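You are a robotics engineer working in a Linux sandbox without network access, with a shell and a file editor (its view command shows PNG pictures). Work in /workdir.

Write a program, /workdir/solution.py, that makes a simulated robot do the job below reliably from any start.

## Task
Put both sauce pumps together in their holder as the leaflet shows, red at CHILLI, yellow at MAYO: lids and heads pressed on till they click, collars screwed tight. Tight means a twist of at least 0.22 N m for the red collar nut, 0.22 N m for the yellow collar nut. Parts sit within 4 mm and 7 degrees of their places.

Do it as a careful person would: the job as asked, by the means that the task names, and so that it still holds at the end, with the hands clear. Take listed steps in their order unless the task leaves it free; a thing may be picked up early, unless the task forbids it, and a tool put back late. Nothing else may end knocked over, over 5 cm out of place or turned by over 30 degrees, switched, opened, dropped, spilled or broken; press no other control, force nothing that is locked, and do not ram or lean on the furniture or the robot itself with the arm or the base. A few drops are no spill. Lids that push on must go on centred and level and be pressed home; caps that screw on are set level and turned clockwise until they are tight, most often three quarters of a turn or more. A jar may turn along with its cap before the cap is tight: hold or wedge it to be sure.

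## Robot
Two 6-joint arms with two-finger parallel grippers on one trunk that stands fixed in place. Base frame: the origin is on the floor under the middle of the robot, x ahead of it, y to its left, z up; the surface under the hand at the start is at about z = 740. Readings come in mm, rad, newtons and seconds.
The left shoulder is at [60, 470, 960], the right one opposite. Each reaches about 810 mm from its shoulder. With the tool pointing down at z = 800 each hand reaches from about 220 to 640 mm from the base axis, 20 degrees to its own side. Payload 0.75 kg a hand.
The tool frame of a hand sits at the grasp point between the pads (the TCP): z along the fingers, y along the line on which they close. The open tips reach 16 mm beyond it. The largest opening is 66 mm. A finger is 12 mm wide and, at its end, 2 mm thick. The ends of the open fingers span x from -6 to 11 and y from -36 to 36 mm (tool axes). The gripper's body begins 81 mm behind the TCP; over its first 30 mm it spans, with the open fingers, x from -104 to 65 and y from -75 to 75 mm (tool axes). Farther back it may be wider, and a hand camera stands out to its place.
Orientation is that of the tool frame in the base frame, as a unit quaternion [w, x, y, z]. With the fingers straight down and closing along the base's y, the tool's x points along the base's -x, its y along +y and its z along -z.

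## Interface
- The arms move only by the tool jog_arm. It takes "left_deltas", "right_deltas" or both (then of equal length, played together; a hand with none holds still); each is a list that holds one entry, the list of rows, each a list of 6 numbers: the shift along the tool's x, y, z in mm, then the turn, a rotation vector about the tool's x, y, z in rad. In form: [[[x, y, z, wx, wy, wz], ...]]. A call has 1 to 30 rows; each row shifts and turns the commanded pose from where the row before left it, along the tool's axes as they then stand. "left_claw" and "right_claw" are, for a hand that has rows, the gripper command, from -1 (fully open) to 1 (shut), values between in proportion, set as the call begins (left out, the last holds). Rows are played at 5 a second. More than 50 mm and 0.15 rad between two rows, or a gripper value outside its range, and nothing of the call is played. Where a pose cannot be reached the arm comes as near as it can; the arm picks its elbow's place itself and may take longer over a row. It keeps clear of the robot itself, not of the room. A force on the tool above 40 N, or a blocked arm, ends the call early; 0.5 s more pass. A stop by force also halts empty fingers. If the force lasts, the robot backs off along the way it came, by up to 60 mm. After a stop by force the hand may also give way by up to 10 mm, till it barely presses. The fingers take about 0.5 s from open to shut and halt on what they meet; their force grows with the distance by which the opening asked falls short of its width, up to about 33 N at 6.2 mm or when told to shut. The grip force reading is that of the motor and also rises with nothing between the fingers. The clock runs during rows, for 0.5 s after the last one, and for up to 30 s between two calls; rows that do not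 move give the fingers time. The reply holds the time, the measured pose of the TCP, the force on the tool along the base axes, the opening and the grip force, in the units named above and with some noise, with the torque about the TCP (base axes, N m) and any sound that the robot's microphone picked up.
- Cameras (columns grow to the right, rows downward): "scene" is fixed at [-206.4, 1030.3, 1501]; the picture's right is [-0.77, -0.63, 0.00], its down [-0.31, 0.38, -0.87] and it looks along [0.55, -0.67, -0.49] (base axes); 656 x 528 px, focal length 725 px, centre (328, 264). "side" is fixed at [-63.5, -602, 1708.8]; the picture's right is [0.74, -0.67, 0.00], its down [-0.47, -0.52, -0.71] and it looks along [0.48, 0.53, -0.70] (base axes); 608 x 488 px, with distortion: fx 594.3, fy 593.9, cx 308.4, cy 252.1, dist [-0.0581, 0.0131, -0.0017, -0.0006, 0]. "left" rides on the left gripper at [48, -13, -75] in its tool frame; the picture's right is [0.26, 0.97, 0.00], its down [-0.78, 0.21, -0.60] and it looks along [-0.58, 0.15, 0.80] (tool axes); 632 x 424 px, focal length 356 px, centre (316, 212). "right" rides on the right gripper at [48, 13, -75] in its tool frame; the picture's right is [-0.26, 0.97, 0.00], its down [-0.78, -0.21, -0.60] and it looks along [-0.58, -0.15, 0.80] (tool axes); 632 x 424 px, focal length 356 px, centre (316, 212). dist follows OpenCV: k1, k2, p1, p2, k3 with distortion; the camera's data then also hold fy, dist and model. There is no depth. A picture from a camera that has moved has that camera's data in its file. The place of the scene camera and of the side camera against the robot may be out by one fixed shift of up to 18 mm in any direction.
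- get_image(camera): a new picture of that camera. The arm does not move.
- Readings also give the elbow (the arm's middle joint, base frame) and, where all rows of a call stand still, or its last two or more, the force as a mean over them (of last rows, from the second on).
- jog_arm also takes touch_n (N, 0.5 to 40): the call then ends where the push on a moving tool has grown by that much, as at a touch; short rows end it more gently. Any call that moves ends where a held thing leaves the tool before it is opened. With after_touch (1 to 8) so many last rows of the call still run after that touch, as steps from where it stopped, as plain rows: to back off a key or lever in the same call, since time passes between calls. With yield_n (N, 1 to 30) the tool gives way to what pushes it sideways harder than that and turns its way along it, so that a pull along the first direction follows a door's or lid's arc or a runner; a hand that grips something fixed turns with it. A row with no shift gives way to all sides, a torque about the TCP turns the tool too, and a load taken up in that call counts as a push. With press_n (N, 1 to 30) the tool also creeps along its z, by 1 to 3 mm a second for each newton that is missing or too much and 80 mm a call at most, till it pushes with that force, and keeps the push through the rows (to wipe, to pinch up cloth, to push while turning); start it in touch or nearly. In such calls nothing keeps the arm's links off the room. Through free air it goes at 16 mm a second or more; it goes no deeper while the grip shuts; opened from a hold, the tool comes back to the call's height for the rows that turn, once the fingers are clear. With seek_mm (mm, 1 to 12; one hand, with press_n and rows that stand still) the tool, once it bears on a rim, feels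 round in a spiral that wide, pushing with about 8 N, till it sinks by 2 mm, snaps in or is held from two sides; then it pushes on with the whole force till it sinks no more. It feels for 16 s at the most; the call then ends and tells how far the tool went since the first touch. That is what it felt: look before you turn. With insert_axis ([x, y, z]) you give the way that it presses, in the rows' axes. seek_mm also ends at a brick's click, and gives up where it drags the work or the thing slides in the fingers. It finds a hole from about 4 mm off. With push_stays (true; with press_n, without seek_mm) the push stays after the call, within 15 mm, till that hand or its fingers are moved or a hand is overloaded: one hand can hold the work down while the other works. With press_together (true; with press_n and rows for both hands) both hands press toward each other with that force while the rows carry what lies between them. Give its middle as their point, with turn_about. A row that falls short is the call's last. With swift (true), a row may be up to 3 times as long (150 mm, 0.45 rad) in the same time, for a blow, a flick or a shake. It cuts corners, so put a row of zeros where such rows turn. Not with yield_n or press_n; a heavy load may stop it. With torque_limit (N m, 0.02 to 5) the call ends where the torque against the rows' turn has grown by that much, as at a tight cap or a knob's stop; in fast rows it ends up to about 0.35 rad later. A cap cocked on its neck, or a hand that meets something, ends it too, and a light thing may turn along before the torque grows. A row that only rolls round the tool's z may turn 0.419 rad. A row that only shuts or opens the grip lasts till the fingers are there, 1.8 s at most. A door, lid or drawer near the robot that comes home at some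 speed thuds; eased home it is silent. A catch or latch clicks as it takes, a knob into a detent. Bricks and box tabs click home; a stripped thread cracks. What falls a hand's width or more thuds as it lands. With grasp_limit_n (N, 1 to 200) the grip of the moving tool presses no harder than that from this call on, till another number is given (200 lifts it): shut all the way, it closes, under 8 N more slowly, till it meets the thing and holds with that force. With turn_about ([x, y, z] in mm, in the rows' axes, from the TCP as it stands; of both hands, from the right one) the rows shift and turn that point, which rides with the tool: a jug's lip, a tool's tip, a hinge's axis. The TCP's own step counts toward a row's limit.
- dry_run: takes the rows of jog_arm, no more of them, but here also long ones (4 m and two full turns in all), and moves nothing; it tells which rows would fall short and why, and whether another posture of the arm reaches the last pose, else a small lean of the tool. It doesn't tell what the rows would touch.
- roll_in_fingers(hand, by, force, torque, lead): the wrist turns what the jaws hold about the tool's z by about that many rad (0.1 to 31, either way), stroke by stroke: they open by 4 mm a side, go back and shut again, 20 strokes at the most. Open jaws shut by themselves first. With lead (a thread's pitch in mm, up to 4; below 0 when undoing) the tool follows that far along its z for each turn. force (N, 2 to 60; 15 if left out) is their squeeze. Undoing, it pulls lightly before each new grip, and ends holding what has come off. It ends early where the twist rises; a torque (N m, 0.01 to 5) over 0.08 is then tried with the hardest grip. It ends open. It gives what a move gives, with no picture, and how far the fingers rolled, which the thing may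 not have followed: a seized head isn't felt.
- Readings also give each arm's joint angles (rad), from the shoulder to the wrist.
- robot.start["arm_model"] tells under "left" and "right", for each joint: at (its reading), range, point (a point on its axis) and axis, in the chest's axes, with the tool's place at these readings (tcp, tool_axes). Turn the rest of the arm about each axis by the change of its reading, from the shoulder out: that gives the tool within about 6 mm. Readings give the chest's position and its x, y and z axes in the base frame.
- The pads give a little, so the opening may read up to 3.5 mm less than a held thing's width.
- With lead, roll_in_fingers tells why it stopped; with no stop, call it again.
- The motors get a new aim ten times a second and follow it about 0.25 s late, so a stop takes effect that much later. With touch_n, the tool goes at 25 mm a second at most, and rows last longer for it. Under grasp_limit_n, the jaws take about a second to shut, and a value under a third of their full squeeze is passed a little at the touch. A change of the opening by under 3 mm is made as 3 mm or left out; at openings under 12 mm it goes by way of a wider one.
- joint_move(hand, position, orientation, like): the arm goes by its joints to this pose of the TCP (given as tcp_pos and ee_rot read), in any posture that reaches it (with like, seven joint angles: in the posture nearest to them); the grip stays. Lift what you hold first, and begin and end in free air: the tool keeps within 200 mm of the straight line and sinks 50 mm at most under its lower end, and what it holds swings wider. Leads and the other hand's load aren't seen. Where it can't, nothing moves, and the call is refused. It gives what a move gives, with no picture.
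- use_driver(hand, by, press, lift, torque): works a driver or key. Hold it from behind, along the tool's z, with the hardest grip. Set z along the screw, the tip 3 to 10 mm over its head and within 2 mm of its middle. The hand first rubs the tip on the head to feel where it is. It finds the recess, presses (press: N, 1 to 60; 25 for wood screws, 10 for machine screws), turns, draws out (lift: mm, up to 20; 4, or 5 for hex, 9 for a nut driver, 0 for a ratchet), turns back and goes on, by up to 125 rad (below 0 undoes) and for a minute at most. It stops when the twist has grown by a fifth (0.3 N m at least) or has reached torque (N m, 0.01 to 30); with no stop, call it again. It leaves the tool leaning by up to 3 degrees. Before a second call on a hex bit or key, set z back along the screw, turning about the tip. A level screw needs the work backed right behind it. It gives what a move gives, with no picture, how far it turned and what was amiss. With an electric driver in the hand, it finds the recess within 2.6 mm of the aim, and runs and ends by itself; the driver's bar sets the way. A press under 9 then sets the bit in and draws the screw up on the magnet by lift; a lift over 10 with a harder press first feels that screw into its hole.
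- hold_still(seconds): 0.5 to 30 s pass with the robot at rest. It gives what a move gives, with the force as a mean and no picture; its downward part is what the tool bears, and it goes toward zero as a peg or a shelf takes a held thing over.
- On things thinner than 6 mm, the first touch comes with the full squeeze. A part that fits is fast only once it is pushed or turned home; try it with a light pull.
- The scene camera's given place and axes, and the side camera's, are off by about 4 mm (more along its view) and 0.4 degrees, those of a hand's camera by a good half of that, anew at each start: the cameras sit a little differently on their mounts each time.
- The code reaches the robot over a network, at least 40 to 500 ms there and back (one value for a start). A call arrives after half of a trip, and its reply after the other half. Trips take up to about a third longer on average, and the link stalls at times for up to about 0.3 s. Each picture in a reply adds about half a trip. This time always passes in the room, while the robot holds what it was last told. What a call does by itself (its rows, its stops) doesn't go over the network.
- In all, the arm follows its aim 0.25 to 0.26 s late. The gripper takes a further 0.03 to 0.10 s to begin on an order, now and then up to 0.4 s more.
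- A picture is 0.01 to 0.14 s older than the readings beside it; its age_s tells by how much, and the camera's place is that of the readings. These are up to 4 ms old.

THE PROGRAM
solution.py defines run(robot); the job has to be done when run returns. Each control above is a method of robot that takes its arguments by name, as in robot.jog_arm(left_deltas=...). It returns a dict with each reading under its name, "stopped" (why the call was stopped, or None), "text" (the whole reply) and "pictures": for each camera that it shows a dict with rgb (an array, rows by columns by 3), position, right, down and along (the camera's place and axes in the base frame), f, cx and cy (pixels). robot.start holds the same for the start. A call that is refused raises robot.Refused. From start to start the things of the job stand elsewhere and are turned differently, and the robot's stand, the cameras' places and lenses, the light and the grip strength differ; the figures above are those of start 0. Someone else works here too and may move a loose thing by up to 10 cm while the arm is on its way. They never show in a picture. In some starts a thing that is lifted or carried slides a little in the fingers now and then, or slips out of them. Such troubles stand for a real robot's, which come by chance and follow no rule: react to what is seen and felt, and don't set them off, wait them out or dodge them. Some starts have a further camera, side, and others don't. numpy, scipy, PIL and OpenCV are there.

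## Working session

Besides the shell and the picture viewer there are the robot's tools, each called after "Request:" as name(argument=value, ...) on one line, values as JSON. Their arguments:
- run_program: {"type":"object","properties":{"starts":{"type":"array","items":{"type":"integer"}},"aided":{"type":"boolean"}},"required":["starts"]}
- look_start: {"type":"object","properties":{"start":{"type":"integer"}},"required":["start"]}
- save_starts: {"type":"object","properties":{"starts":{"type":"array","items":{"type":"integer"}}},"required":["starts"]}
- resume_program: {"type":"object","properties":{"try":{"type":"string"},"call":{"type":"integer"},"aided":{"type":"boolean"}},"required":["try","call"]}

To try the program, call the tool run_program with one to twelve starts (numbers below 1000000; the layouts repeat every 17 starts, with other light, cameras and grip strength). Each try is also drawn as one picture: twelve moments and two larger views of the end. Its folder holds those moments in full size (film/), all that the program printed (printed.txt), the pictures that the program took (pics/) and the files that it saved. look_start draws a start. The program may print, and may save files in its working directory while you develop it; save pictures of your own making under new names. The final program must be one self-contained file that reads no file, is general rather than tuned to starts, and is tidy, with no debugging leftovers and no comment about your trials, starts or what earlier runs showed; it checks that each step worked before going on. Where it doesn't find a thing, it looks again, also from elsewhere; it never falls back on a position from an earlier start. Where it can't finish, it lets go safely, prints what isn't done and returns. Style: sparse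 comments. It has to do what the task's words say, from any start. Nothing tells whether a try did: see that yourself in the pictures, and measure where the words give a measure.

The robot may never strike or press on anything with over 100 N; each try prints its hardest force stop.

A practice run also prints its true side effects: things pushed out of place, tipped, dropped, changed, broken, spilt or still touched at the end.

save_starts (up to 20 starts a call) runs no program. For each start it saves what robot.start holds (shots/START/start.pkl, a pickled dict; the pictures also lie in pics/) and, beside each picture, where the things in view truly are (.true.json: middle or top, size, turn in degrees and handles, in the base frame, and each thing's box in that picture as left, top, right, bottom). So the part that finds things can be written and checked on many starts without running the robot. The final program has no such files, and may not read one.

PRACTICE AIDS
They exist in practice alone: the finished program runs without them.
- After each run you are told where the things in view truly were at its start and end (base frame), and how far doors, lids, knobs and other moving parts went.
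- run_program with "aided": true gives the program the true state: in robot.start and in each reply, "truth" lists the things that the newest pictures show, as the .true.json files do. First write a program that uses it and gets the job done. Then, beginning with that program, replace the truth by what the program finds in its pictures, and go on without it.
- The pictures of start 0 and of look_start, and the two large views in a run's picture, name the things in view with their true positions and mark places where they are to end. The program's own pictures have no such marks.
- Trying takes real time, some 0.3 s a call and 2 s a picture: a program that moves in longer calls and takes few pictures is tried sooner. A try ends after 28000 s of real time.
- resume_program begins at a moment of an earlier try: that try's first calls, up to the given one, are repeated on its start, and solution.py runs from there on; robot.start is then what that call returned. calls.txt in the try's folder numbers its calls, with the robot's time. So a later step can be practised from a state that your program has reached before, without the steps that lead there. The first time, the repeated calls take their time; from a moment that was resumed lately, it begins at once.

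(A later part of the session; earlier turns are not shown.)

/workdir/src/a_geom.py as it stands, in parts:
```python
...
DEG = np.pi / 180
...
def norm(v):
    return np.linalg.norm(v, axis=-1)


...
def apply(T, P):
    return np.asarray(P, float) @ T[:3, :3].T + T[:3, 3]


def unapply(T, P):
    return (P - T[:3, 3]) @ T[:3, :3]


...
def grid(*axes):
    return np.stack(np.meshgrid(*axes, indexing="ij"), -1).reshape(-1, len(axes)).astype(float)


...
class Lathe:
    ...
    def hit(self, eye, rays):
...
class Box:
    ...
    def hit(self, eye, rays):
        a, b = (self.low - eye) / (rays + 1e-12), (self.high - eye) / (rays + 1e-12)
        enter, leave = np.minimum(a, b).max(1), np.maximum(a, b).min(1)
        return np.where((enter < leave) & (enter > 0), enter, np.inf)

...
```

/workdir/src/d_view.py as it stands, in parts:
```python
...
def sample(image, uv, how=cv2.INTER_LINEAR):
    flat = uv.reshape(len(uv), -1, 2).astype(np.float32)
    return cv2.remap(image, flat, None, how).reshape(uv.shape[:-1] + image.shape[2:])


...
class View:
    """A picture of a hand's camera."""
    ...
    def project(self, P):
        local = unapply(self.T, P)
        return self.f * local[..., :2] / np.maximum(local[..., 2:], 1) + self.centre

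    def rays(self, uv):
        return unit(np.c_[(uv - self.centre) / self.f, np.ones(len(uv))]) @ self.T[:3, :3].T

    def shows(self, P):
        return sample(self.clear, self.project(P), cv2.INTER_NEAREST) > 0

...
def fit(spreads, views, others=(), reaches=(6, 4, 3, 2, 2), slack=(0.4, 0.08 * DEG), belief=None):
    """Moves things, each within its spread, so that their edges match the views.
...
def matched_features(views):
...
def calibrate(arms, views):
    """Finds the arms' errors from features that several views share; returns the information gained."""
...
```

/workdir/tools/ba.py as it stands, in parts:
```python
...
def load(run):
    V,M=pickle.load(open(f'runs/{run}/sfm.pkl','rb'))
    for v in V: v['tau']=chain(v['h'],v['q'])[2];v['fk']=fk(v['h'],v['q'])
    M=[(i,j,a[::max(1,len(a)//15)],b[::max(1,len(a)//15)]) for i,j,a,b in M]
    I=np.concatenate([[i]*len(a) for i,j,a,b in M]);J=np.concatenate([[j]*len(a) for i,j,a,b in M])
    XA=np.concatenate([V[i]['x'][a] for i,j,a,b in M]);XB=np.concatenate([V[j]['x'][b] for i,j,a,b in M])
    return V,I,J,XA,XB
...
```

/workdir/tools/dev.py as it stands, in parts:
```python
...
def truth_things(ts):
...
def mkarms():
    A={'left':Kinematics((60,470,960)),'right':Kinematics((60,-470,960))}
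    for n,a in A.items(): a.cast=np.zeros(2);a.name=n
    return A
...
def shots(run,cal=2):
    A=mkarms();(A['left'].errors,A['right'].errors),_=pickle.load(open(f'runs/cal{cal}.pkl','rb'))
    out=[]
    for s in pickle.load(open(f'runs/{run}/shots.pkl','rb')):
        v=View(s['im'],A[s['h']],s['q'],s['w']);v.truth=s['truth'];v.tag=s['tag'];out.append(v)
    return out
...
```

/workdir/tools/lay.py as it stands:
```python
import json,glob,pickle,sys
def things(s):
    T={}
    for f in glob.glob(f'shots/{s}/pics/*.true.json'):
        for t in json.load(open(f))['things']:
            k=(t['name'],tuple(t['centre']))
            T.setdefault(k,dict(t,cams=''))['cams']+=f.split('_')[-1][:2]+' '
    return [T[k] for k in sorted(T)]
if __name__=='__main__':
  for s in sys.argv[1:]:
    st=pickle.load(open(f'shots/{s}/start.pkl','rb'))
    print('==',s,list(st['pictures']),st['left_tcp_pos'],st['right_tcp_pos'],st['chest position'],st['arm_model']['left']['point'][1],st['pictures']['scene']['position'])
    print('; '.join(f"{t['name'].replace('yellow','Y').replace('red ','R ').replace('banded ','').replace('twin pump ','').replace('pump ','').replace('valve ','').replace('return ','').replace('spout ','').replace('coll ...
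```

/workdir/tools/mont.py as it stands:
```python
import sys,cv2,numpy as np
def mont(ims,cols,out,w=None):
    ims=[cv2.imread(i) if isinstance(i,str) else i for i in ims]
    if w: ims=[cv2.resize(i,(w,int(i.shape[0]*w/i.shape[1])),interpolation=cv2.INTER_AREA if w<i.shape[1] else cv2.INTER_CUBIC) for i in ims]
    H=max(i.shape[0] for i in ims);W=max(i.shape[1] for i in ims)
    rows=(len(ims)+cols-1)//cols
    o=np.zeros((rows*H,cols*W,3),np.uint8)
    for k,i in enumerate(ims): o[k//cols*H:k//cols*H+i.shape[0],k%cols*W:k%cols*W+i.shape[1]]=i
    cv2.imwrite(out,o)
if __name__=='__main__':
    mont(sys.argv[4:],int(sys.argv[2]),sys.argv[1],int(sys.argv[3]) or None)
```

Request:
run_program(starts=[111,112,113,114,115,116,117,118])

```text
start 111: the program ran to its end; ended at 90 s after 64 calls; force stops 0; side effects: none; picture: runs/026_start111/film.png
truly, at the start (base frame, mm): twin pump holder middle [543.0, -69.0, 767.0], turned -91.0 degrees; red banded jar middle [692.0, 395.0, 803.0], turned -87.0 degrees; pump barrel middle [597.0, 405.0, 812.0], turned -87.0 degrees; valve ball middle [465.0, 138.0, 747.0], turned -159.0 degrees; return spring middle [608.0, 239.0, 772.0], turned 89.0 degrees; red plunger middle [567.0, -447.0, 786.0], turned -29.0 degrees; yellow banded jar middle [711.0, -319.0, 803.0], turned -90.0 degrees; pump barrel middle [595.0, -279.0, 764.0], turned -27.0 degrees; valve ball middle [542.0, -342.0, 755.0], turned 16.0 degrees; return spring middle [619.0, -474.0, 772.0], turned -62.0 degrees; yellow plunger middle [564.0, 335.0, 786.0], turned -15.0 degrees; red jar lid middle [711.0, -431.0, 762.0], turned -90.0 degrees; red collar nut middle [481.0, 409.0, 759.0], turned 179.0 degrees; red spout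 head middle [454.0, 287.0, 761.0], turned -105.0 degrees; yellow jar lid middle [697.0, 283.0, 762.0], turned -87.0 degrees; yellow collar nut middle [299.0, -344.0, 751.0], turned 5.0 degrees
truly, at the end (base frame, mm): twin pump holder middle [543.0, -69.0, 767.0], turned -91.0 degrees; red banded jar middle [692.0, 395.0, 803.0], turned -87.0 degrees; pump barrel middle [597.0, 405.0, 812.0], turned -87.0 degrees; valve ball middle [465.0, 138.0, 747.0], turned -159.0 degrees; return spring middle [608.0, 239.0, 772.0], turned 89.0 degrees; red plunger middle [567.0, -447.0, 786.0], turned -29.0 degrees; yellow banded jar middle [711.0, -319.0, 803.0], turned -90.0 degrees; pump barrel middle [595.0, -279.0, 764.0], turned -27.0 degrees; valve ball middle [542.0, -342.0, 755.0], turned 16.0 degrees; return spring middle [619.0, -474.0, 772.0], turned -62.0 degrees; yellow plunger middle [564.0, 335.0, 786.0], turned -15.0 degrees; red jar lid middle [711.0, -431.0, 762.0], turned -90.0 degrees; red collar nut middle [481.0, 409.0, 759.0], turned 179.0 degrees; red spout head middle [454.0, 287.0, 761.0], turned -105.0 degrees; yellow jar lid middle [697.0, 283.0, 762.0], turned -87.0 degrees; yellow collar nut middle [299.0, -344.0, 751.0], turned 5.0 degrees

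start 112: the program ran to its end; ended at 89 s after 64 calls; force stops 0; side effects: none; picture: runs/026_start112/film.png
truly, at the start (base frame, mm): twin pump holder middle [473.0, 57.0, 767.0], turned -113.0 degrees; red banded jar middle [711.0, 421.0, 803.0], turned -90.0 degrees; pump barrel middle [566.0, 394.0, 763.0], turned 150.0 degrees; valve ball middle [503.0, 228.0, 747.0], turned 118.0 degrees; return spring middle [624.0, 266.0, 772.0], turned 170.0 degrees; red plunger middle [648.0, -423.0, 786.0], turned 3.0 degrees; yellow banded jar middle [718.0, -275.0, 803.0], turned -92.0 degrees; pump barrel middle [542.0, -193.0, 755.0], turned 76.0 degrees; valve ball middle [594.0, -412.0, 755.0], turned 118.0 degrees; return spring middle [608.0, -426.0, 772.0], turned 141.0 degrees; yellow plunger middle [601.0, 307.0, 786.0], turned 90.0 degrees; red jar lid middle [732.0, -403.0, 763.0], turned 9.0 degrees; red collar nut middle [516.0, 433.0, 759.0], turned -90.0 degrees; red spout head middle [382.0, 259.0, 753.0], turned 10.0 degrees; yellow jar lid middle [711.0, 309.0, 762.0], turned -90.0 degrees; yellow collar nut middle [347.0, -298.0, 751.0], turned 108.0 degrees
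truly, at the end (base frame, mm): twin pump holder middle [473.0, 57.0, 767.0], turned -113.0 degrees; red banded jar middle [711.0, 421.0, 803.0], turned -90.0 degrees; pump barrel middle [566.0, 394.0, 763.0], turned 150.0 degrees; valve ball middle [503.0, 228.0, 747.0], turned 118.0 degrees; return spring middle [624.0, 266.0, 772.0], turned 170.0 degrees; red plunger middle [648.0, -423.0, 786.0], turned 3.0 degrees; yellow banded jar middle [718.0, -275.0, 803.0], turned -92.0 degrees; pump barrel middle [542.0, -193.0, 755.0], turned 76.0 degrees; valve ball middle [594.0, -412.0, 755.0], turned 118.0 degrees; return spring middle [608.0, -426.0, 772.0], turned 141.0 degrees; yellow plunger middle [601.0, 307.0, 786.0], turned 90.0 degrees; red jar lid middle [732.0, -403.0, 763.0], turned 9.0 degrees; red collar nut middle [516.0, 433.0, 759.0], turned -90.0 degrees; red spout head middle [382.0, 259.0, 753.0], turned 10.0 degrees; yellow jar lid middle [711.0, 309.0, 762.0], turned -90.0 degrees; yellow collar nut middle [347.0, -298.0, 751.0], turned 108.0 degrees

start 113: the program ran to its end; ended at 88 s after 64 calls; force stops 0; side effects: none; picture: runs/026_start113/film.png
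truly, at the start (base frame, mm): twin pump holder middle [456.0, 29.0, 767.0], turned -115.0 degrees; red banded jar middle [661.0, 371.0, 803.0], turned -90.0 degrees; pump barrel middle [566.0, 385.0, 812.0], turned -90.0 degrees; valve ball middle [382.0, 221.0, 747.0], turned 105.0 degrees; return spring middle [519.0, 219.0, 772.0], turned 135.0 degrees; red plunger middle [579.0, -406.0, 786.0], turned -90.0 degrees; yellow banded jar middle [661.0, -319.0, 803.0], turned -90.0 degrees; pump barrel middle [566.0, -305.0, 812.0], turned -90.0 degrees; valve ball middle [389.0, -397.0, 747.0], turned 15.0 degrees; return spring middle [535.0, -469.0, 772.0], turned -89.0 degrees; yellow plunger middle [527.0, 327.0, 786.0], turned 42.0 degrees; red jar lid middle [670.0, -425.0, 762.0], turned -88.0 degrees; red collar nut middle [466.0, 383.0, 759.0], turned -90.0 degrees; red spout head middle [340.0, 282.0, 753.0], turned -94.0 degrees; yellow jar lid middle [661.0, 259.0, 762.0], turned -90.0 degrees; yellow collar nut middle [497.0, -314.0, 759.0], turned 163.0 degrees
truly, at the end (base frame, mm): twin pump holder middle [456.0, 29.0, 767.0], turned -115.0 degrees; red banded jar middle [661.0, 371.0, 803.0], turned -90.0 degrees; pump barrel middle [566.0, 385.0, 812.0], turned -90.0 degrees; valve ball middle [382.0, 221.0, 747.0], turned 105.0 degrees; return spring middle [519.0, 219.0, 772.0], turned 135.0 degrees; red plunger middle [579.0, -406.0, 786.0], turned -90.0 degrees; yellow banded jar middle [661.0, -319.0, 803.0], turned -90.0 degrees; pump barrel middle [566.0, -305.0, 812.0], turned -90.0 degrees; valve ball middle [389.0, -397.0, 747.0], turned 15.0 degrees; return spring middle [535.0, -469.0, 772.0], turned -89.0 degrees; yellow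 plunger middle [527.0, 327.0, 786.0], turned 42.0 degrees; red jar lid middle [670.0, -425.0, 762.0], turned -88.0 degrees; red collar nut middle [466.0, 383.0, 759.0], turned -90.0 degrees; red spout head middle [340.0, 282.0, 753.0], turned -94.0 degrees; yellow jar lid middle [661.0, 259.0, 762.0], turned -90.0 degrees; yellow collar nut middle [497.0, -314.0, 759.0], turned 163.0 degrees

start 114: the program ran to its end; ended at 87 s after 64 calls; force stops 0; side effects: none; picture: runs/026_start114/film.png
truly, at the start (base frame, mm): twin pump holder middle [508.0, 21.0, 767.0], turned -85.0 degrees; red banded jar middle [661.0, 421.0, 803.0], turned -90.0 degrees; pump barrel middle [566.0, 435.0, 812.0], turned -90.0 degrees; valve ball middle [430.0, 422.0, 755.0], turned 97.0 degrees; return spring middle [587.0, 382.0, 772.0], turned 75.0 degrees; red plunger middle [540.0, -314.0, 786.0], turned -19.0 degrees; yellow banded jar middle [661.0, -269.0, 803.0], turned -90.0 degrees; pump barrel middle [566.0, -255.0, 812.0], turned -90.0 degrees; valve ball middle [487.0, -260.0, 755.0], turned 43.0 degrees; return spring middle [566.0, -395.0, 772.0], turned -90.0 degrees; yellow plunger middle [522.0, 382.0, 786.0], turned -55.0 degrees; red jar lid middle [661.0, -381.0, 762.0], turned -90.0 degrees; red collar nut middle [466.0, 433.0, 759.0], turned -90.0 degrees; red spout head middle [476.0, 294.0, 761.0], turned 163.0 degrees; yellow jar lid middle [661.0, 309.0, 762.0], turned -90.0 degrees; yellow collar nut middle [343.0, -286.0, 751.0], turned 124.0 degrees
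truly, at the end (base frame, mm): twin pump holder middle [508.0, 21.0, 767.0], turned -85.0 degrees; red banded jar middle [661.0, 421.0, 803.0], turned -90.0 degrees; pump barrel middle [566.0, 435.0, 812.0], turned -90.0 degrees; valve ball middle [430.0, 422.0, 755.0], turned 97.0 degrees; return spring middle [587.0, 382.0, 772.0], turned 75.0 degrees; red plunger middle [540.0, -314.0, 786.0], turned -19.0 degrees; yellow banded jar middle [661.0, -269.0, 803.0], turned -90.0 degrees; pump barrel middle [566.0, -255.0, 812.0], turned -90.0 degrees; valve ball middle [487.0, -260.0, 755.0], turned 43.0 degrees; return spring middle [566.0, -395.0, 772.0], turned -90.0 degrees; yellow plunger middle [522.0, 382.0, 786.0], turned -55.0 degrees; red jar lid middle [661.0, -381.0, 762.0], turned -90.0 degrees; red collar nut middle [466.0, 433.0, 759.0], turned -90.0 degrees; red spout head middle [476.0, 294.0, 761.0], turned 163.0 degrees; yellow jar lid middle [661.0, 309.0, 762.0], turned -90.0 degrees; yellow collar nut middle [343.0, -286.0, 751.0], turned 124.0 degrees

start 115: the program ran to its end; ended at 84 s after 64 calls; force stops 0; side effects: none; picture: runs/026_start115/film.png
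truly, at the start (base frame, mm): twin pump holder middle [514.0, -23.0, 767.0], turned -88.0 degrees; red banded jar middle [656.0, 462.0, 803.0], turned -91.0 degrees; pump barrel middle [594.0, 489.0, 766.0], turned 158.0 degrees; valve ball middle [497.0, 338.0, 755.0], turned 26.0 degrees; return spring middle [537.0, 308.0, 772.0], turned 83.0 degrees; red plunger middle [547.0, -351.0, 786.0], turned -17.0 degrees; yellow banded jar middle [661.0, -269.0, 803.0], turned -90.0 degrees; pump barrel middle [595.0, -252.0, 765.0], turned -35.0 degrees; valve ball middle [400.0, -318.0, 747.0], turned 133.0 degrees; return spring middle [547.0, -424.0, 772.0], turned 8.0 degrees; yellow plunger middle [560.0, 407.0, 786.0], turned -91.0 degrees; red jar lid middle [664.0, -396.0, 763.0], turned -64.0 degrees; red collar nut middle [498.0, 476.0, 759.0], turned -12.0 degrees; red spout head middle [493.0, 214.0, 753.0], turned -39.0 degrees; yellow jar lid middle [654.0, 350.0, 762.0], turned -91.0 degrees; yellow collar nut middle [483.0, -390.0, 759.0], turned 18.0 degrees
truly, at the end (base frame, mm): twin pump holder middle [514.0, -23.0, 767.0], turned -88.0 degrees; red banded jar middle [656.0, 462.0, 803.0], turned -91.0 degrees; pump barrel middle [594.0, 489.0, 766.0], turned 158.0 degrees; valve ball middle [497.0, 338.0, 755.0], turned 26.0 degrees; return spring middle [537.0, 308.0, 772.0], turned 83.0 degrees; red plunger middle [547.0, -351.0, 786.0], turned -17.0 degrees; yellow banded jar middle [661.0, -269.0, 803.0], turned -90.0 degrees; pump barrel middle [595.0, -252.0, 765.0], turned -35.0 degrees; valve ball middle [400.0, -318.0, 747.0], turned 133.0 degrees; return spring middle [547.0, -424.0, 772.0], turned 8.0 degrees; yellow plunger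 middle [560.0, 407.0, 786.0], turned -91.0 degrees; red jar lid middle [664.0, -396.0, 763.0], turned -64.0 degrees; red collar nut middle [498.0, 476.0, 759.0], turned -12.0 degrees; red spout head middle [493.0, 214.0, 753.0], turned -39.0 degrees; yellow jar lid middle [654.0, 350.0, 762.0], turned -91.0 degrees; yellow collar nut middle [483.0, -390.0, 759.0], turned 18.0 degrees

start 116: the program ran to its end; ended at 87 s after 64 calls; force stops 0; side effects: none; picture: runs/026_start116/film.png
truly, at the start (base frame, mm): twin pump holder middle [434.0, 42.0, 767.0], turned -5.0 degrees; red banded jar middle [651.0, 383.0, 803.0], turned -88.0 degrees; pump barrel middle [511.0, 293.0, 763.0], turned 87.0 degrees; valve ball middle [478.0, 247.0, 755.0], turned -108.0 degrees; return spring middle [518.0, 246.0, 772.0], turned -176.0 degrees; red plunger middle [566.0, -375.0, 786.0], turned -90.0 degrees; yellow banded jar middle [659.0, -307.0, 803.0], turned 11.0 degrees; pump barrel middle [537.0, -295.0, 764.0], turned -8.0 degrees; valve ball middle [404.0, -374.0, 747.0], turned 145.0 degrees; return spring middle [566.0, -445.0, 772.0], turned -90.0 degrees; yellow plunger middle [541.0, 358.0, 786.0], turned 164.0 degrees; red jar lid middle [661.0, -431.0, 762.0], turned -90.0 degrees; red collar nut middle [455.0, 387.0, 759.0], turned -88.0 degrees; red spout head middle [444.0, 183.0, 753.0], turned -105.0 degrees; yellow jar lid middle [656.0, 271.0, 762.0], turned -88.0 degrees; yellow collar nut middle [464.0, -331.0, 759.0], turned -127.0 degrees
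truly, at the end (base frame, mm): twin pump holder middle [434.0, 42.0, 767.0], turned -5.0 degrees; red banded jar middle [651.0, 383.0, 803.0], turned -88.0 degrees; pump barrel middle [511.0, 293.0, 763.0], turned 87.0 degrees; valve ball middle [478.0, 247.0, 755.0], turned -108.0 degrees; return spring middle [518.0, 246.0, 772.0], turned -176.0 degrees; red plunger middle [566.0, -375.0, 786.0], turned -90.0 degrees; yellow banded jar middle [659.0, -307.0, 803.0], turned 11.0 degrees; pump barrel middle [537.0, -295.0, 764.0], turned -8.0 degrees; valve ball middle [404.0, -374.0, 747.0], turned 145.0 degrees; return spring middle [566.0, -445.0, 772.0], turned -90.0 degrees; yellow plunger middle [541.0, 358.0, 786.0], turned 164.0 degrees; red jar lid middle [661.0, -431.0, 762.0], turned -90.0 degrees; red collar nut middle [455.0, 387.0, 759.0], turned -88.0 degrees; red spout head middle [444.0, 183.0, 753.0], turned -105.0 degrees; yellow jar lid middle [656.0, 271.0, 762.0], turned -88.0 degrees; yellow collar nut middle [464.0, -331.0, 759.0], turned -127.0 degrees

start 117: the program ran to its end; ended at 87 s after 64 calls; force stops 0; side effects: none; picture: runs/026_start117/film.png
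truly, at the start (base frame, mm): twin pump holder middle [486.0, 32.0, 767.0], turned -93.0 degrees; red banded jar middle [661.0, 471.0, 803.0], turned -90.0 degrees; pump barrel middle [566.0, 485.0, 812.0], turned -90.0 degrees; valve ball middle [383.0, 457.0, 747.0], turned 67.0 degrees; return spring middle [760.0, 521.0, 750.0], turned 94.0 degrees; red plunger middle [552.0, -242.0, 786.0], turned 72.0 degrees; yellow banded jar middle [661.0, -219.0, 803.0], turned -90.0 degrees; pump barrel middle [592.0, -167.0, 774.0], turned 175.0 degrees; valve ball middle [387.0, -203.0, 747.0], turned -3.0 degrees; return spring middle [540.0, -325.0, 772.0], turned 82.0 degrees; yellow plunger middle [527.0, 431.0, 786.0], turned -87.0 degrees; red jar lid middle [661.0, -331.0, 762.0], turned -90.0 degrees; red collar nut middle [466.0, 483.0, 759.0], turned -90.0 degrees; red spout head middle [497.0, 262.0, 753.0], turned 66.0 degrees; yellow jar lid middle [661.0, 359.0, 762.0], turned -90.0 degrees; yellow collar nut middle [370.0, -273.0, 751.0], turned 76.0 degrees
truly, at the end (base frame, mm): twin pump holder middle [486.0, 32.0, 767.0], turned -93.0 degrees; red banded jar middle [661.0, 471.0, 803.0], turned -90.0 degrees; pump barrel middle [566.0, 485.0, 812.0], turned -90.0 degrees; valve ball middle [383.0, 457.0, 747.0], turned 67.0 degrees; return spring middle [760.0, 521.0, 750.0], turned 94.0 degrees; red plunger middle [552.0, -242.0, 786.0], turned 72.0 degrees; yellow banded jar middle [661.0, -219.0, 803.0], turned -90.0 degrees; pump barrel middle [592.0, -167.0, 774.0], turned 175.0 degrees; valve ball middle [387.0, -203.0, 747.0], turned -3.0 degrees; return spring middle [540.0, -325.0, 772.0], turned 82.0 degrees; yellow plunger middle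 [527.0, 431.0, 786.0], turned -87.0 degrees; red jar lid middle [661.0, -331.0, 762.0], turned -90.0 degrees; red collar nut middle [466.0, 483.0, 759.0], turned -90.0 degrees; red spout head middle [497.0, 262.0, 753.0], turned 66.0 degrees; yellow jar lid middle [661.0, 359.0, 762.0], turned -90.0 degrees; yellow collar nut middle [370.0, -273.0, 751.0], turned 76.0 degrees

start 118: the program ran to its end; ended at 83 s after 64 calls; force stops 0; side effects: none; picture: runs/026_start118/film.png
truly, at the start (base frame, mm): twin pump holder middle [517.0, 0.0, 767.0], turned 113.0 degrees; red banded jar middle [708.0, 435.0, 803.0], turned -91.0 degrees; pump barrel middle [613.0, 450.0, 812.0], turned -91.0 degrees; valve ball middle [426.0, 328.0, 747.0], turned 9.0 degrees; return spring middle [614.0, 333.0, 772.0], turned 104.0 degrees; red plunger middle [570.0, -414.0, 786.0], turned 35.0 degrees; yellow banded jar middle [684.0, -264.0, 803.0], turned -79.0 degrees; pump barrel middle [586.0, -291.0, 763.0], turned 5.0 degrees; valve ball middle [478.0, -269.0, 755.0], turned 27.0 degrees; return spring middle [637.0, -358.0, 772.0], turned -47.0 degrees; yellow plunger middle [568.0, 365.0, 786.0], turned -136.0 degrees; red jar lid middle [711.0, -381.0, 762.0], turned -90.0 degrees; red collar nut middle [513.0, 449.0, 759.0], turned -91.0 degrees; red spout head middle [510.0, 296.0, 762.0], turned 2.0 degrees; yellow jar lid middle [707.0, 323.0, 762.0], turned -91.0 degrees; yellow collar nut middle [300.0, -232.0, 751.0], turned -133.0 degrees
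truly, at the end (base frame, mm): twin pump holder middle [517.0, 0.0, 767.0], turned 113.0 degrees; red banded jar middle [708.0, 435.0, 803.0], turned -91.0 degrees; pump barrel middle [613.0, 450.0, 812.0], turned -91.0 degrees; valve ball middle [426.0, 328.0, 747.0], turned 9.0 degrees; return spring middle [614.0, 333.0, 772.0], turned 104.0 degrees; red plunger middle [570.0, -414.0, 786.0], turned 35.0 degrees; yellow banded jar middle [684.0, -264.0, 803.0], turned -79.0 degrees; pump barrel middle [586.0, -291.0, 763.0], turned 5.0 degrees; valve ball middle [478.0, -269.0, 755.0], turned 27.0 degrees; return spring middle [637.0, -358.0, 772.0], turned -47.0 degrees; yellow plunger middle [568.0, 365.0, 786.0], turned -136.0 degrees; red jar lid middle [711.0, -381.0, 762.0], turned -90.0 degrees; red collar nut middle [513.0, 449.0, 759.0], turned -91.0 degrees; red spout head middle [510.0, 296.0, 762.0], turned 2.0 degrees; yellow jar lid middle [707.0, 323.0, 762.0], turned -91.0 degrees; yellow collar nut middle [300.0, -232.0, 751.0], turned -133.0 degrees
```

```bash
cd /workdir && python3 - <<'P'
import sys; sys.path.insert(0,'tools')
from dev import *
S=pickle.load(open('runs/025_start106/shots.pkl','rb'))
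mont([s['im']['rgb'][::-1,::-1,::-1] for s in S],4,'view/a.png',450)
P
```

```text
(no output)
```

View /workdir/view/a.png

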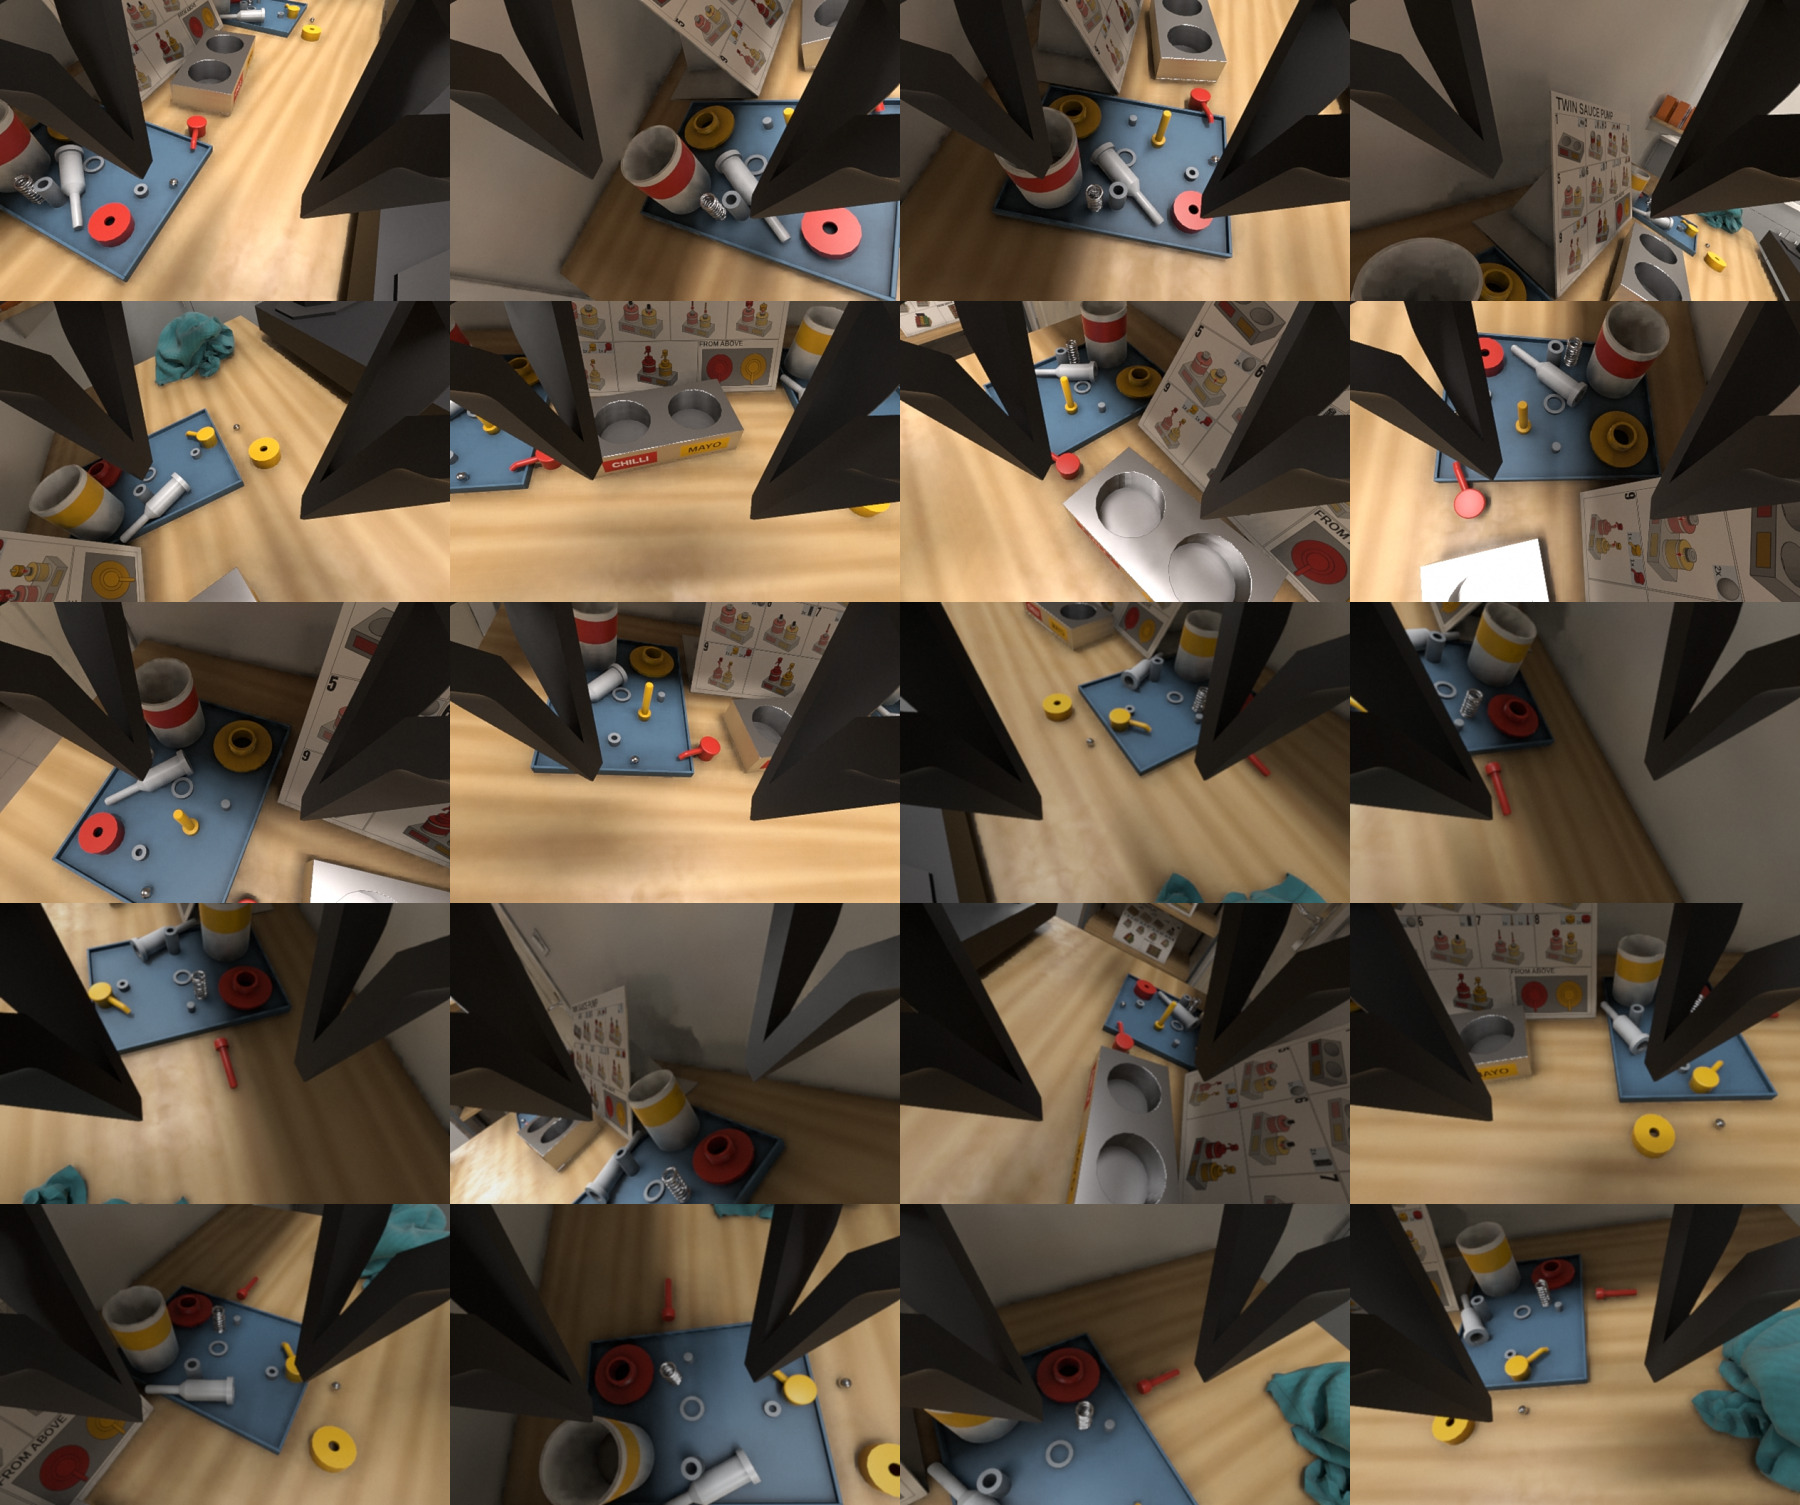

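```bash
cd /workdir && cat >> tools/dev.py <<'P'
def survey_views(s,errors=None):
    A=mkarms();arms=list(A.values())
    if errors is not None: arms[0].errors,arms[1].errors=errors
    S=pickle.load(open(glob.glob(f'runs/*_start{s}/shots.pkl')[0],'rb'))[:20]
    return arms,[View(x['im'],A[x['h']],x['q'],x['w']) for x in S]
SC=np.r_[[DEG]*8,1,1,1,[DEG]*3]
P
cat > tools/cal2.py <<'P'
import sys; sys.path.insert(0,'tools')
from dev import *
for s in range(int(sys.argv[1]),int(sys.argv[2])):
    arms,V=survey_views(s)
    t=time.time();pairs=matched_features(V);I=calibrate(arms,V);t=time.time()-t
    e0=[a.errors for a in arms];T0=[v.T for v in V]
    T=truth_things(lay_things(s%17));sp={t:np.array([.5,.5,.3,.005,.005,.01]) for t in T}
    r=fit(sp,V,reaches=(16,12,12,8,6,4,3,2,2),belief=(arms,I))
    d=np.array([apply(a,300*Z-80*Y)-apply(v.T,300*Z-80*Y) for a,v in zip(T0,V)])
    print(s,f'{t:.1f}s pairs',len(pairs),'LL',sum(p[1][0]<10 for p in pairs),'RR',sum(p[0][0]>=10 for p in pairs),'shift',d.mean(0).round(1),'sd',d.std(0).round(1),'found',np.round([x[0] for x in r.values()],1),np.std([v.slack for v in V],0)/SC[8:],flush=True)
    pickle.dump(dict(sift=e0,info=I,true=[a.errors for a in arms]),open(f'runs/sv{s}.pkl','wb'))
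P
python3 tools/cal2.py 102 111 > /tmp/a.txt & python3 tools/cal2.py 111 119 > /tmp/b.txt; wait; cat /tmp/a.txt /tmp/b.txt
```

```text
102 6.2s pairs 29 LL 14 RR 5 shift [-2.1 -2.3  0.1] sd [1.4 0.9 0.6] found [0.7 0.8 0.9 0.4 0.6 0.7 0.4 0.8 0.7 0.6 0.5 0.6 0.7 0.7 0.8] [0.14 0.16 0.17 0.04 0.04 0.04]
103 5.0s pairs 23 LL 9 RR 6 shift [ 1.6  2.7 -0.9] sd [1.8 1.  0.6] found [0.7 0.8 0.9 0.7 0.8 0.7 0.7 0.7 0.8 0.6 0.4 0.8 0.9 0.9 0.8] [0.3  0.22 0.26 0.07 0.07 0.04]
104 6.1s pairs 32 LL 10 RR 8 shift [-2.6  0.5 -0.3] sd [0.8 0.9 0.5] found [0.6 0.7 0.9 0.6 0.8 0.7 0.8 0.7 0.8 0.6 0.5 0.7 0.8 0.7 0.7] [0.21 0.21 0.16 0.06 0.05 0.05]
105 5.8s pairs 36 LL 15 RR 8 shift [ 0.2  2.1 -3.1] sd [0.9 0.9 0.5] found [0.6 0.7 0.8 0.6 0.8 0.6 0.7 0.7 0.5 0.6 0.7 0.8 0.6 0.7] [0.11 0.15 0.12 0.03 0.03 0.03]
106 5.7s pairs 23 LL 13 RR 2 shift [1.9 1.6 1.1] sd [1.6 1.1 0.6] found [0.7 0.9 0.4 0.5 0.7 0.7 0.7 0.4 0.5 0.6 0.6 0.8 0.7] [0.21 0.16 0.23 0.04 0.04 0.04]
107 5.7s pairs 27 LL 4 RR 14 shift [-6.2 -0.4 -3.2] sd [1.9 2.3 1.9] found [0.5 0.6 0.4 0.4 0.5 0.5 0.5 0.7 0.5 0.4 0.7 0.6 0.6 0.4] [0.26 0.39 0.19 0.1  0.07 0.07]
108 6.2s pairs 31 LL 15 RR 5 shift [ 0.8 -0.9  0.8] sd [0.4 0.4 0.3] found [0.7 0.7 0.8 0.8 0.8 0.7 0.8 0.7 0.8 0.6 0.7 0.7 0.8 0.7 0.7] [0.13 0.16 0.21 0.04 0.03 0.04]
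109 5.9s pairs 28 LL 11 RR 6 shift [-0.5 -1.5 -5.2] sd [0.8 0.7 1.4] found [0.7 0.8 0.7 0.6 0.7 0.7 0.6 0.7 0.8 0.5 0.8 0.6 0.8 0.8 0.7] [0.28 0.23 0.14 0.06 0.05 0.04]
110 6.3s pairs 36 LL 14 RR 8 shift [ 1.2 -4.1 -1.3] sd [2.4 0.9 1. ] found [0.7 0.7 0.4 0.5 0.8 0.4 0.7 0.7 0.5 0.4 0.6 0.7 0.6 0.7] [0.39 0.29 0.23 0.07 0.07 0.08]
111 5.3s pairs 30 LL 9 RR 9 shift [6.2 2.1 1.9] sd [1.4 1.4 1.3] found [0.7 0.7 0.8 0.7 0.6 0.6 0.7 0.6 0.7 0.8 0.5 0.6 0.6 0.8 0.7] [0.24 0.33 0.28 0.08 0.09 0.07]
112 6.3s pairs 29 LL 13 RR 5 shift [-2.2 -0.9  0.4] sd [0.9 0.9 1.3] found [0.7 0.8 0.8 0.7 0.7 0.7 0.6 0.8 0.6 0.3 0.7 0.9 0.7 0.7] [0.18 0.15 0.15 0.05 0.04 0.05]
113 6.2s pairs 20 LL 7 RR 5 shift [-4.2 -1.2 -2.4] sd [0.5 1.  1. ] found [0.6 0.6 0.7 0.7 0.7 0.8 0.6 0.7 0.6 0.7 0.6 0.4 0.8 0.8 0.6 0.7] [0.27 0.31 0.23 0.09 0.07 0.06]
114 6.5s pairs 41 LL 20 RR 5 shift [-0.6 -0.9 -2.2] sd [1.7 0.6 0.7] found [0.7 0.5 0.7 0.6 0.7 0.8 0.7 0.7 0.7 0.7 0.4 0.7 0.7 0.7 0.6 0.6] [0.24 0.2  0.14 0.05 0.06 0.04]
115 6.4s pairs 38 LL 13 RR 8 shift [-0.6  2.2 -2. ] sd [1.1 1.1 0.7] found [0.6 0.7 0.6 0.7 0.5 0.7 0.7 0.7 0.5 0.4 0.7 0.7 0.6 0.6] [0.26 0.18 0.19 0.05 0.05 0.06]
116 5.2s pairs 31 LL 10 RR 10 shift [-0.2 -3.2  2.3] sd [1.3 0.7 1.1] found [0.8 0.9 0.6 0.8 0.7 0.8 0.7 0.8 0.4 0.7 0.7 0.8 0.8 0.8] [0.21 0.25 0.2  0.06 0.04 0.04]
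117 5.3s pairs 24 LL 13 RR 3 shift [ 0.9 -1.6 -0.9] sd [1.2 1.3 0.5] found [0.7 0.8 0.9 0.7 0.8 0.8 0.8 0.8 0.8 0.8 0.7 0.9 0.7 0.8] [0.22 0.23 0.16 0.04 0.04 0.05]
118 6.0s pairs 27 LL 11 RR 8 shift [-0.4  0.4 -0.2] sd [0.5 0.6 0.3] found [0.7 0.7 0.9 0.5 0.8 0.7 0.8 0.8 0.8 0.8 0.7 0.7 0.7 0.7 0.7] [0.07 0.11 0.1  0.02 0.02 0.02]
```

```bash
cd /workdir && python3 - <<'P'
import sys; sys.path.insert(0,'tools')
from dev import *
out=[]
for s in (102,104,106,107,111,117):
    arms,V=survey_views(s,pickle.load(open(f'runs/sv{s}.pkl','rb'))['true'])
    xs,ys=np.arange(960,180,-2),np.arange(750,-750,-2)
    P=grid(xs,ys,[742]).reshape(len(xs),len(ys),3)
    st=np.array([np.where(v.shows(P)[...,None],sample(v.rgb,v.project(P)),np.nan) for v in V],np.float32)
    o=(np.sqrt(np.nan_to_num(np.nanmedian(st,0))/255)*255).astype(np.uint8)[...,::-1].copy()
    for x in range(200,1000,100): cv2.putText(o,f'-{x}',(0,(960-x)//2+4),0,.4,(0,0,255))
    out.append(o)
mont(out,2,'view/a.png')
P
```

```text
<stdin>:9: RuntimeWarning: All-NaN slice encountered
```

View /workdir/view/a.png

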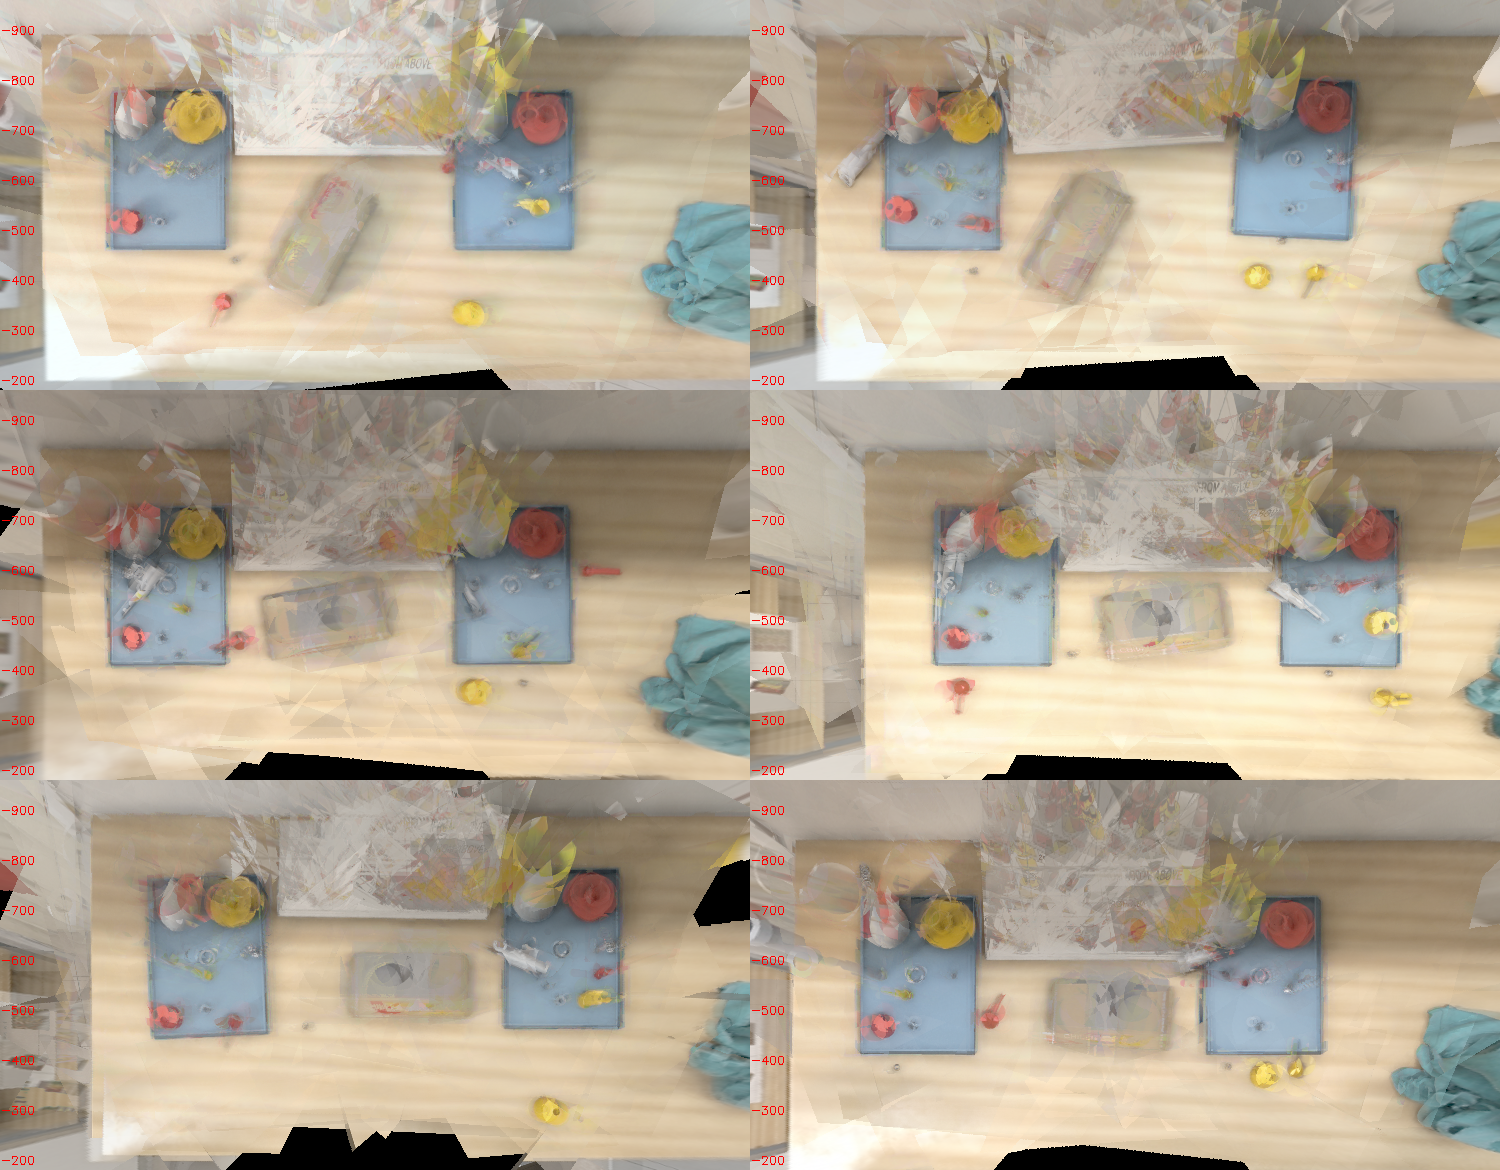

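```bash
cd /workdir && cat > tools/col.py <<'P'
import sys; sys.path.insert(0,'tools')
from dev import *
D={}
for s in range(102,119):
    arms,V=survey_views(s,pickle.load(open(f'runs/sv{s}.pkl','rb'))['true'])
    T=truth_things(lay_things(s%17))
    P=grid(np.arange(260,400,10),np.arange(-450,450,10),[740])
    for a in arms:
        c=np.log(np.concatenate([sample(v.rgb,v.project(P))[v.shows(P)] for v in V if v.arm is a])+6.);c=c[c[:,0]<np.log(250)]
        a.cast=np.median(c[:,:2]-c[:,1:],0)
    print(s,[a.cast for a in arms])
    for v in V:
        im=cv2.GaussianBlur(v.rgb.astype(np.float32),(0,0),.7)
        uv=grid(np.arange(2,630,4),np.arange(2,420,4));uv=uv[sample(v.clear,uv,0)>0];r=v.rays(uv)
        H=np.array([t.shape.hit(unapply(t.T,v.eye),r@t.T[:3,:3]) for t in T]);k=H.argmin(0);h=H.min(0)
        c=np.log(sample(im,uv)+6);f=np.c_[c[:,:2]-c[:,1:]-v.arm.cast+[.2,.35],c.max(1)]
        for i,t in enumerate(T):
            m=(k==i)&(h<480)
            if t.kind=='jar':
                Q=unapply(t.T,v.eye+h[m,None]*r[m]);b=(Q[:,2]>58)&(Q[:,2]<95)&(norm(Q[:,:2])>41)
                D.setdefault(t.colour+' band',[]).append(f[m][b]);D.setdefault('jar',[]).append(f[m][norm(Q[:,:2])<41])
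            else: D.setdefault(t.colour if t.colour!='grey' else t.kind,[]).append(f[m])
        Q=v.eye+r*((744-v.eye[2])/np.minimum(r[:,2:],-.01));m=np.isinf(h)&(Q[:,0]>240)&(Q[:,0]<820)&(np.abs(Q[:,1])<500)&((Q[:,0]<590)|(Q[:,1]*np.sign(v.eye[1])>330)&(abs(v.eye[1])>330))
        D.setdefault('floor',[]).append(f[m])
out=[]
for k,f in D.items():
    f=np.concatenate(f);h=np.histogram2d(-f[:,1],f[:,0],400,[(-2.2,.8),(-1,2)])[0]
    o=cv2.applyColorMap((255*(h/h.max())**.3).astype(np.uint8),cv2.COLORMAP_INFERNO)
    for g in np.arange(-1,2.1,.5): x=int((g+1)/3*400);y=int((2.2-g)/3*400);cv2.line(o,(x,0),(x,400),(90,90+100*int(g==0),90));cv2.line(o,(0,y),(400,y),(90,90+100*int(g==0),90))
    cv2.putText(o,k,(5,20),0,.7,(255,255,255));out.append(o)
mont(out,4,'view/a.png')
P
python3 tools/col.py
```

```text
102 [array([0.21, 0.32]), array([0.06, 0.19])]
103 [array([0.21, 0.38]), array([0.2 , 0.35])]
104 [array([0.19, 0.32]), array([0.09, 0.23])]
105 [array([0.15, 0.29]), array([0.2 , 0.32])]
106 [array([0.21, 0.34]), array([0.18, 0.3 ])]
107 [array([0.18, 0.35]), array([0.18, 0.33])]
108 [array([0.2 , 0.31]), array([0.18, 0.31])]
109 [array([0.18, 0.32]), array([0.12, 0.26])]
110 [array([0.2 , 0.38]), array([0.16, 0.31])]
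111 [array([0.2 , 0.33]), array([0.18, 0.3 ])]
112 [array([0.14, 0.28]), array([0.12, 0.23])]
113 [array([0.14, 0.31]), array([0.16, 0.28])]
114 [array([0.12, 0.29]), array([0.19, 0.35])]
115 [array([0.06, 0.23]), array([0.1 , 0.23])]
116 [array([0.17, 0.3 ]), array([0.14, 0.26])]
117 [array([0.16, 0.28]), array([0.2, 0.3])]
118 [array([0.13, 0.28]), array([0.14, 0.26])]
```

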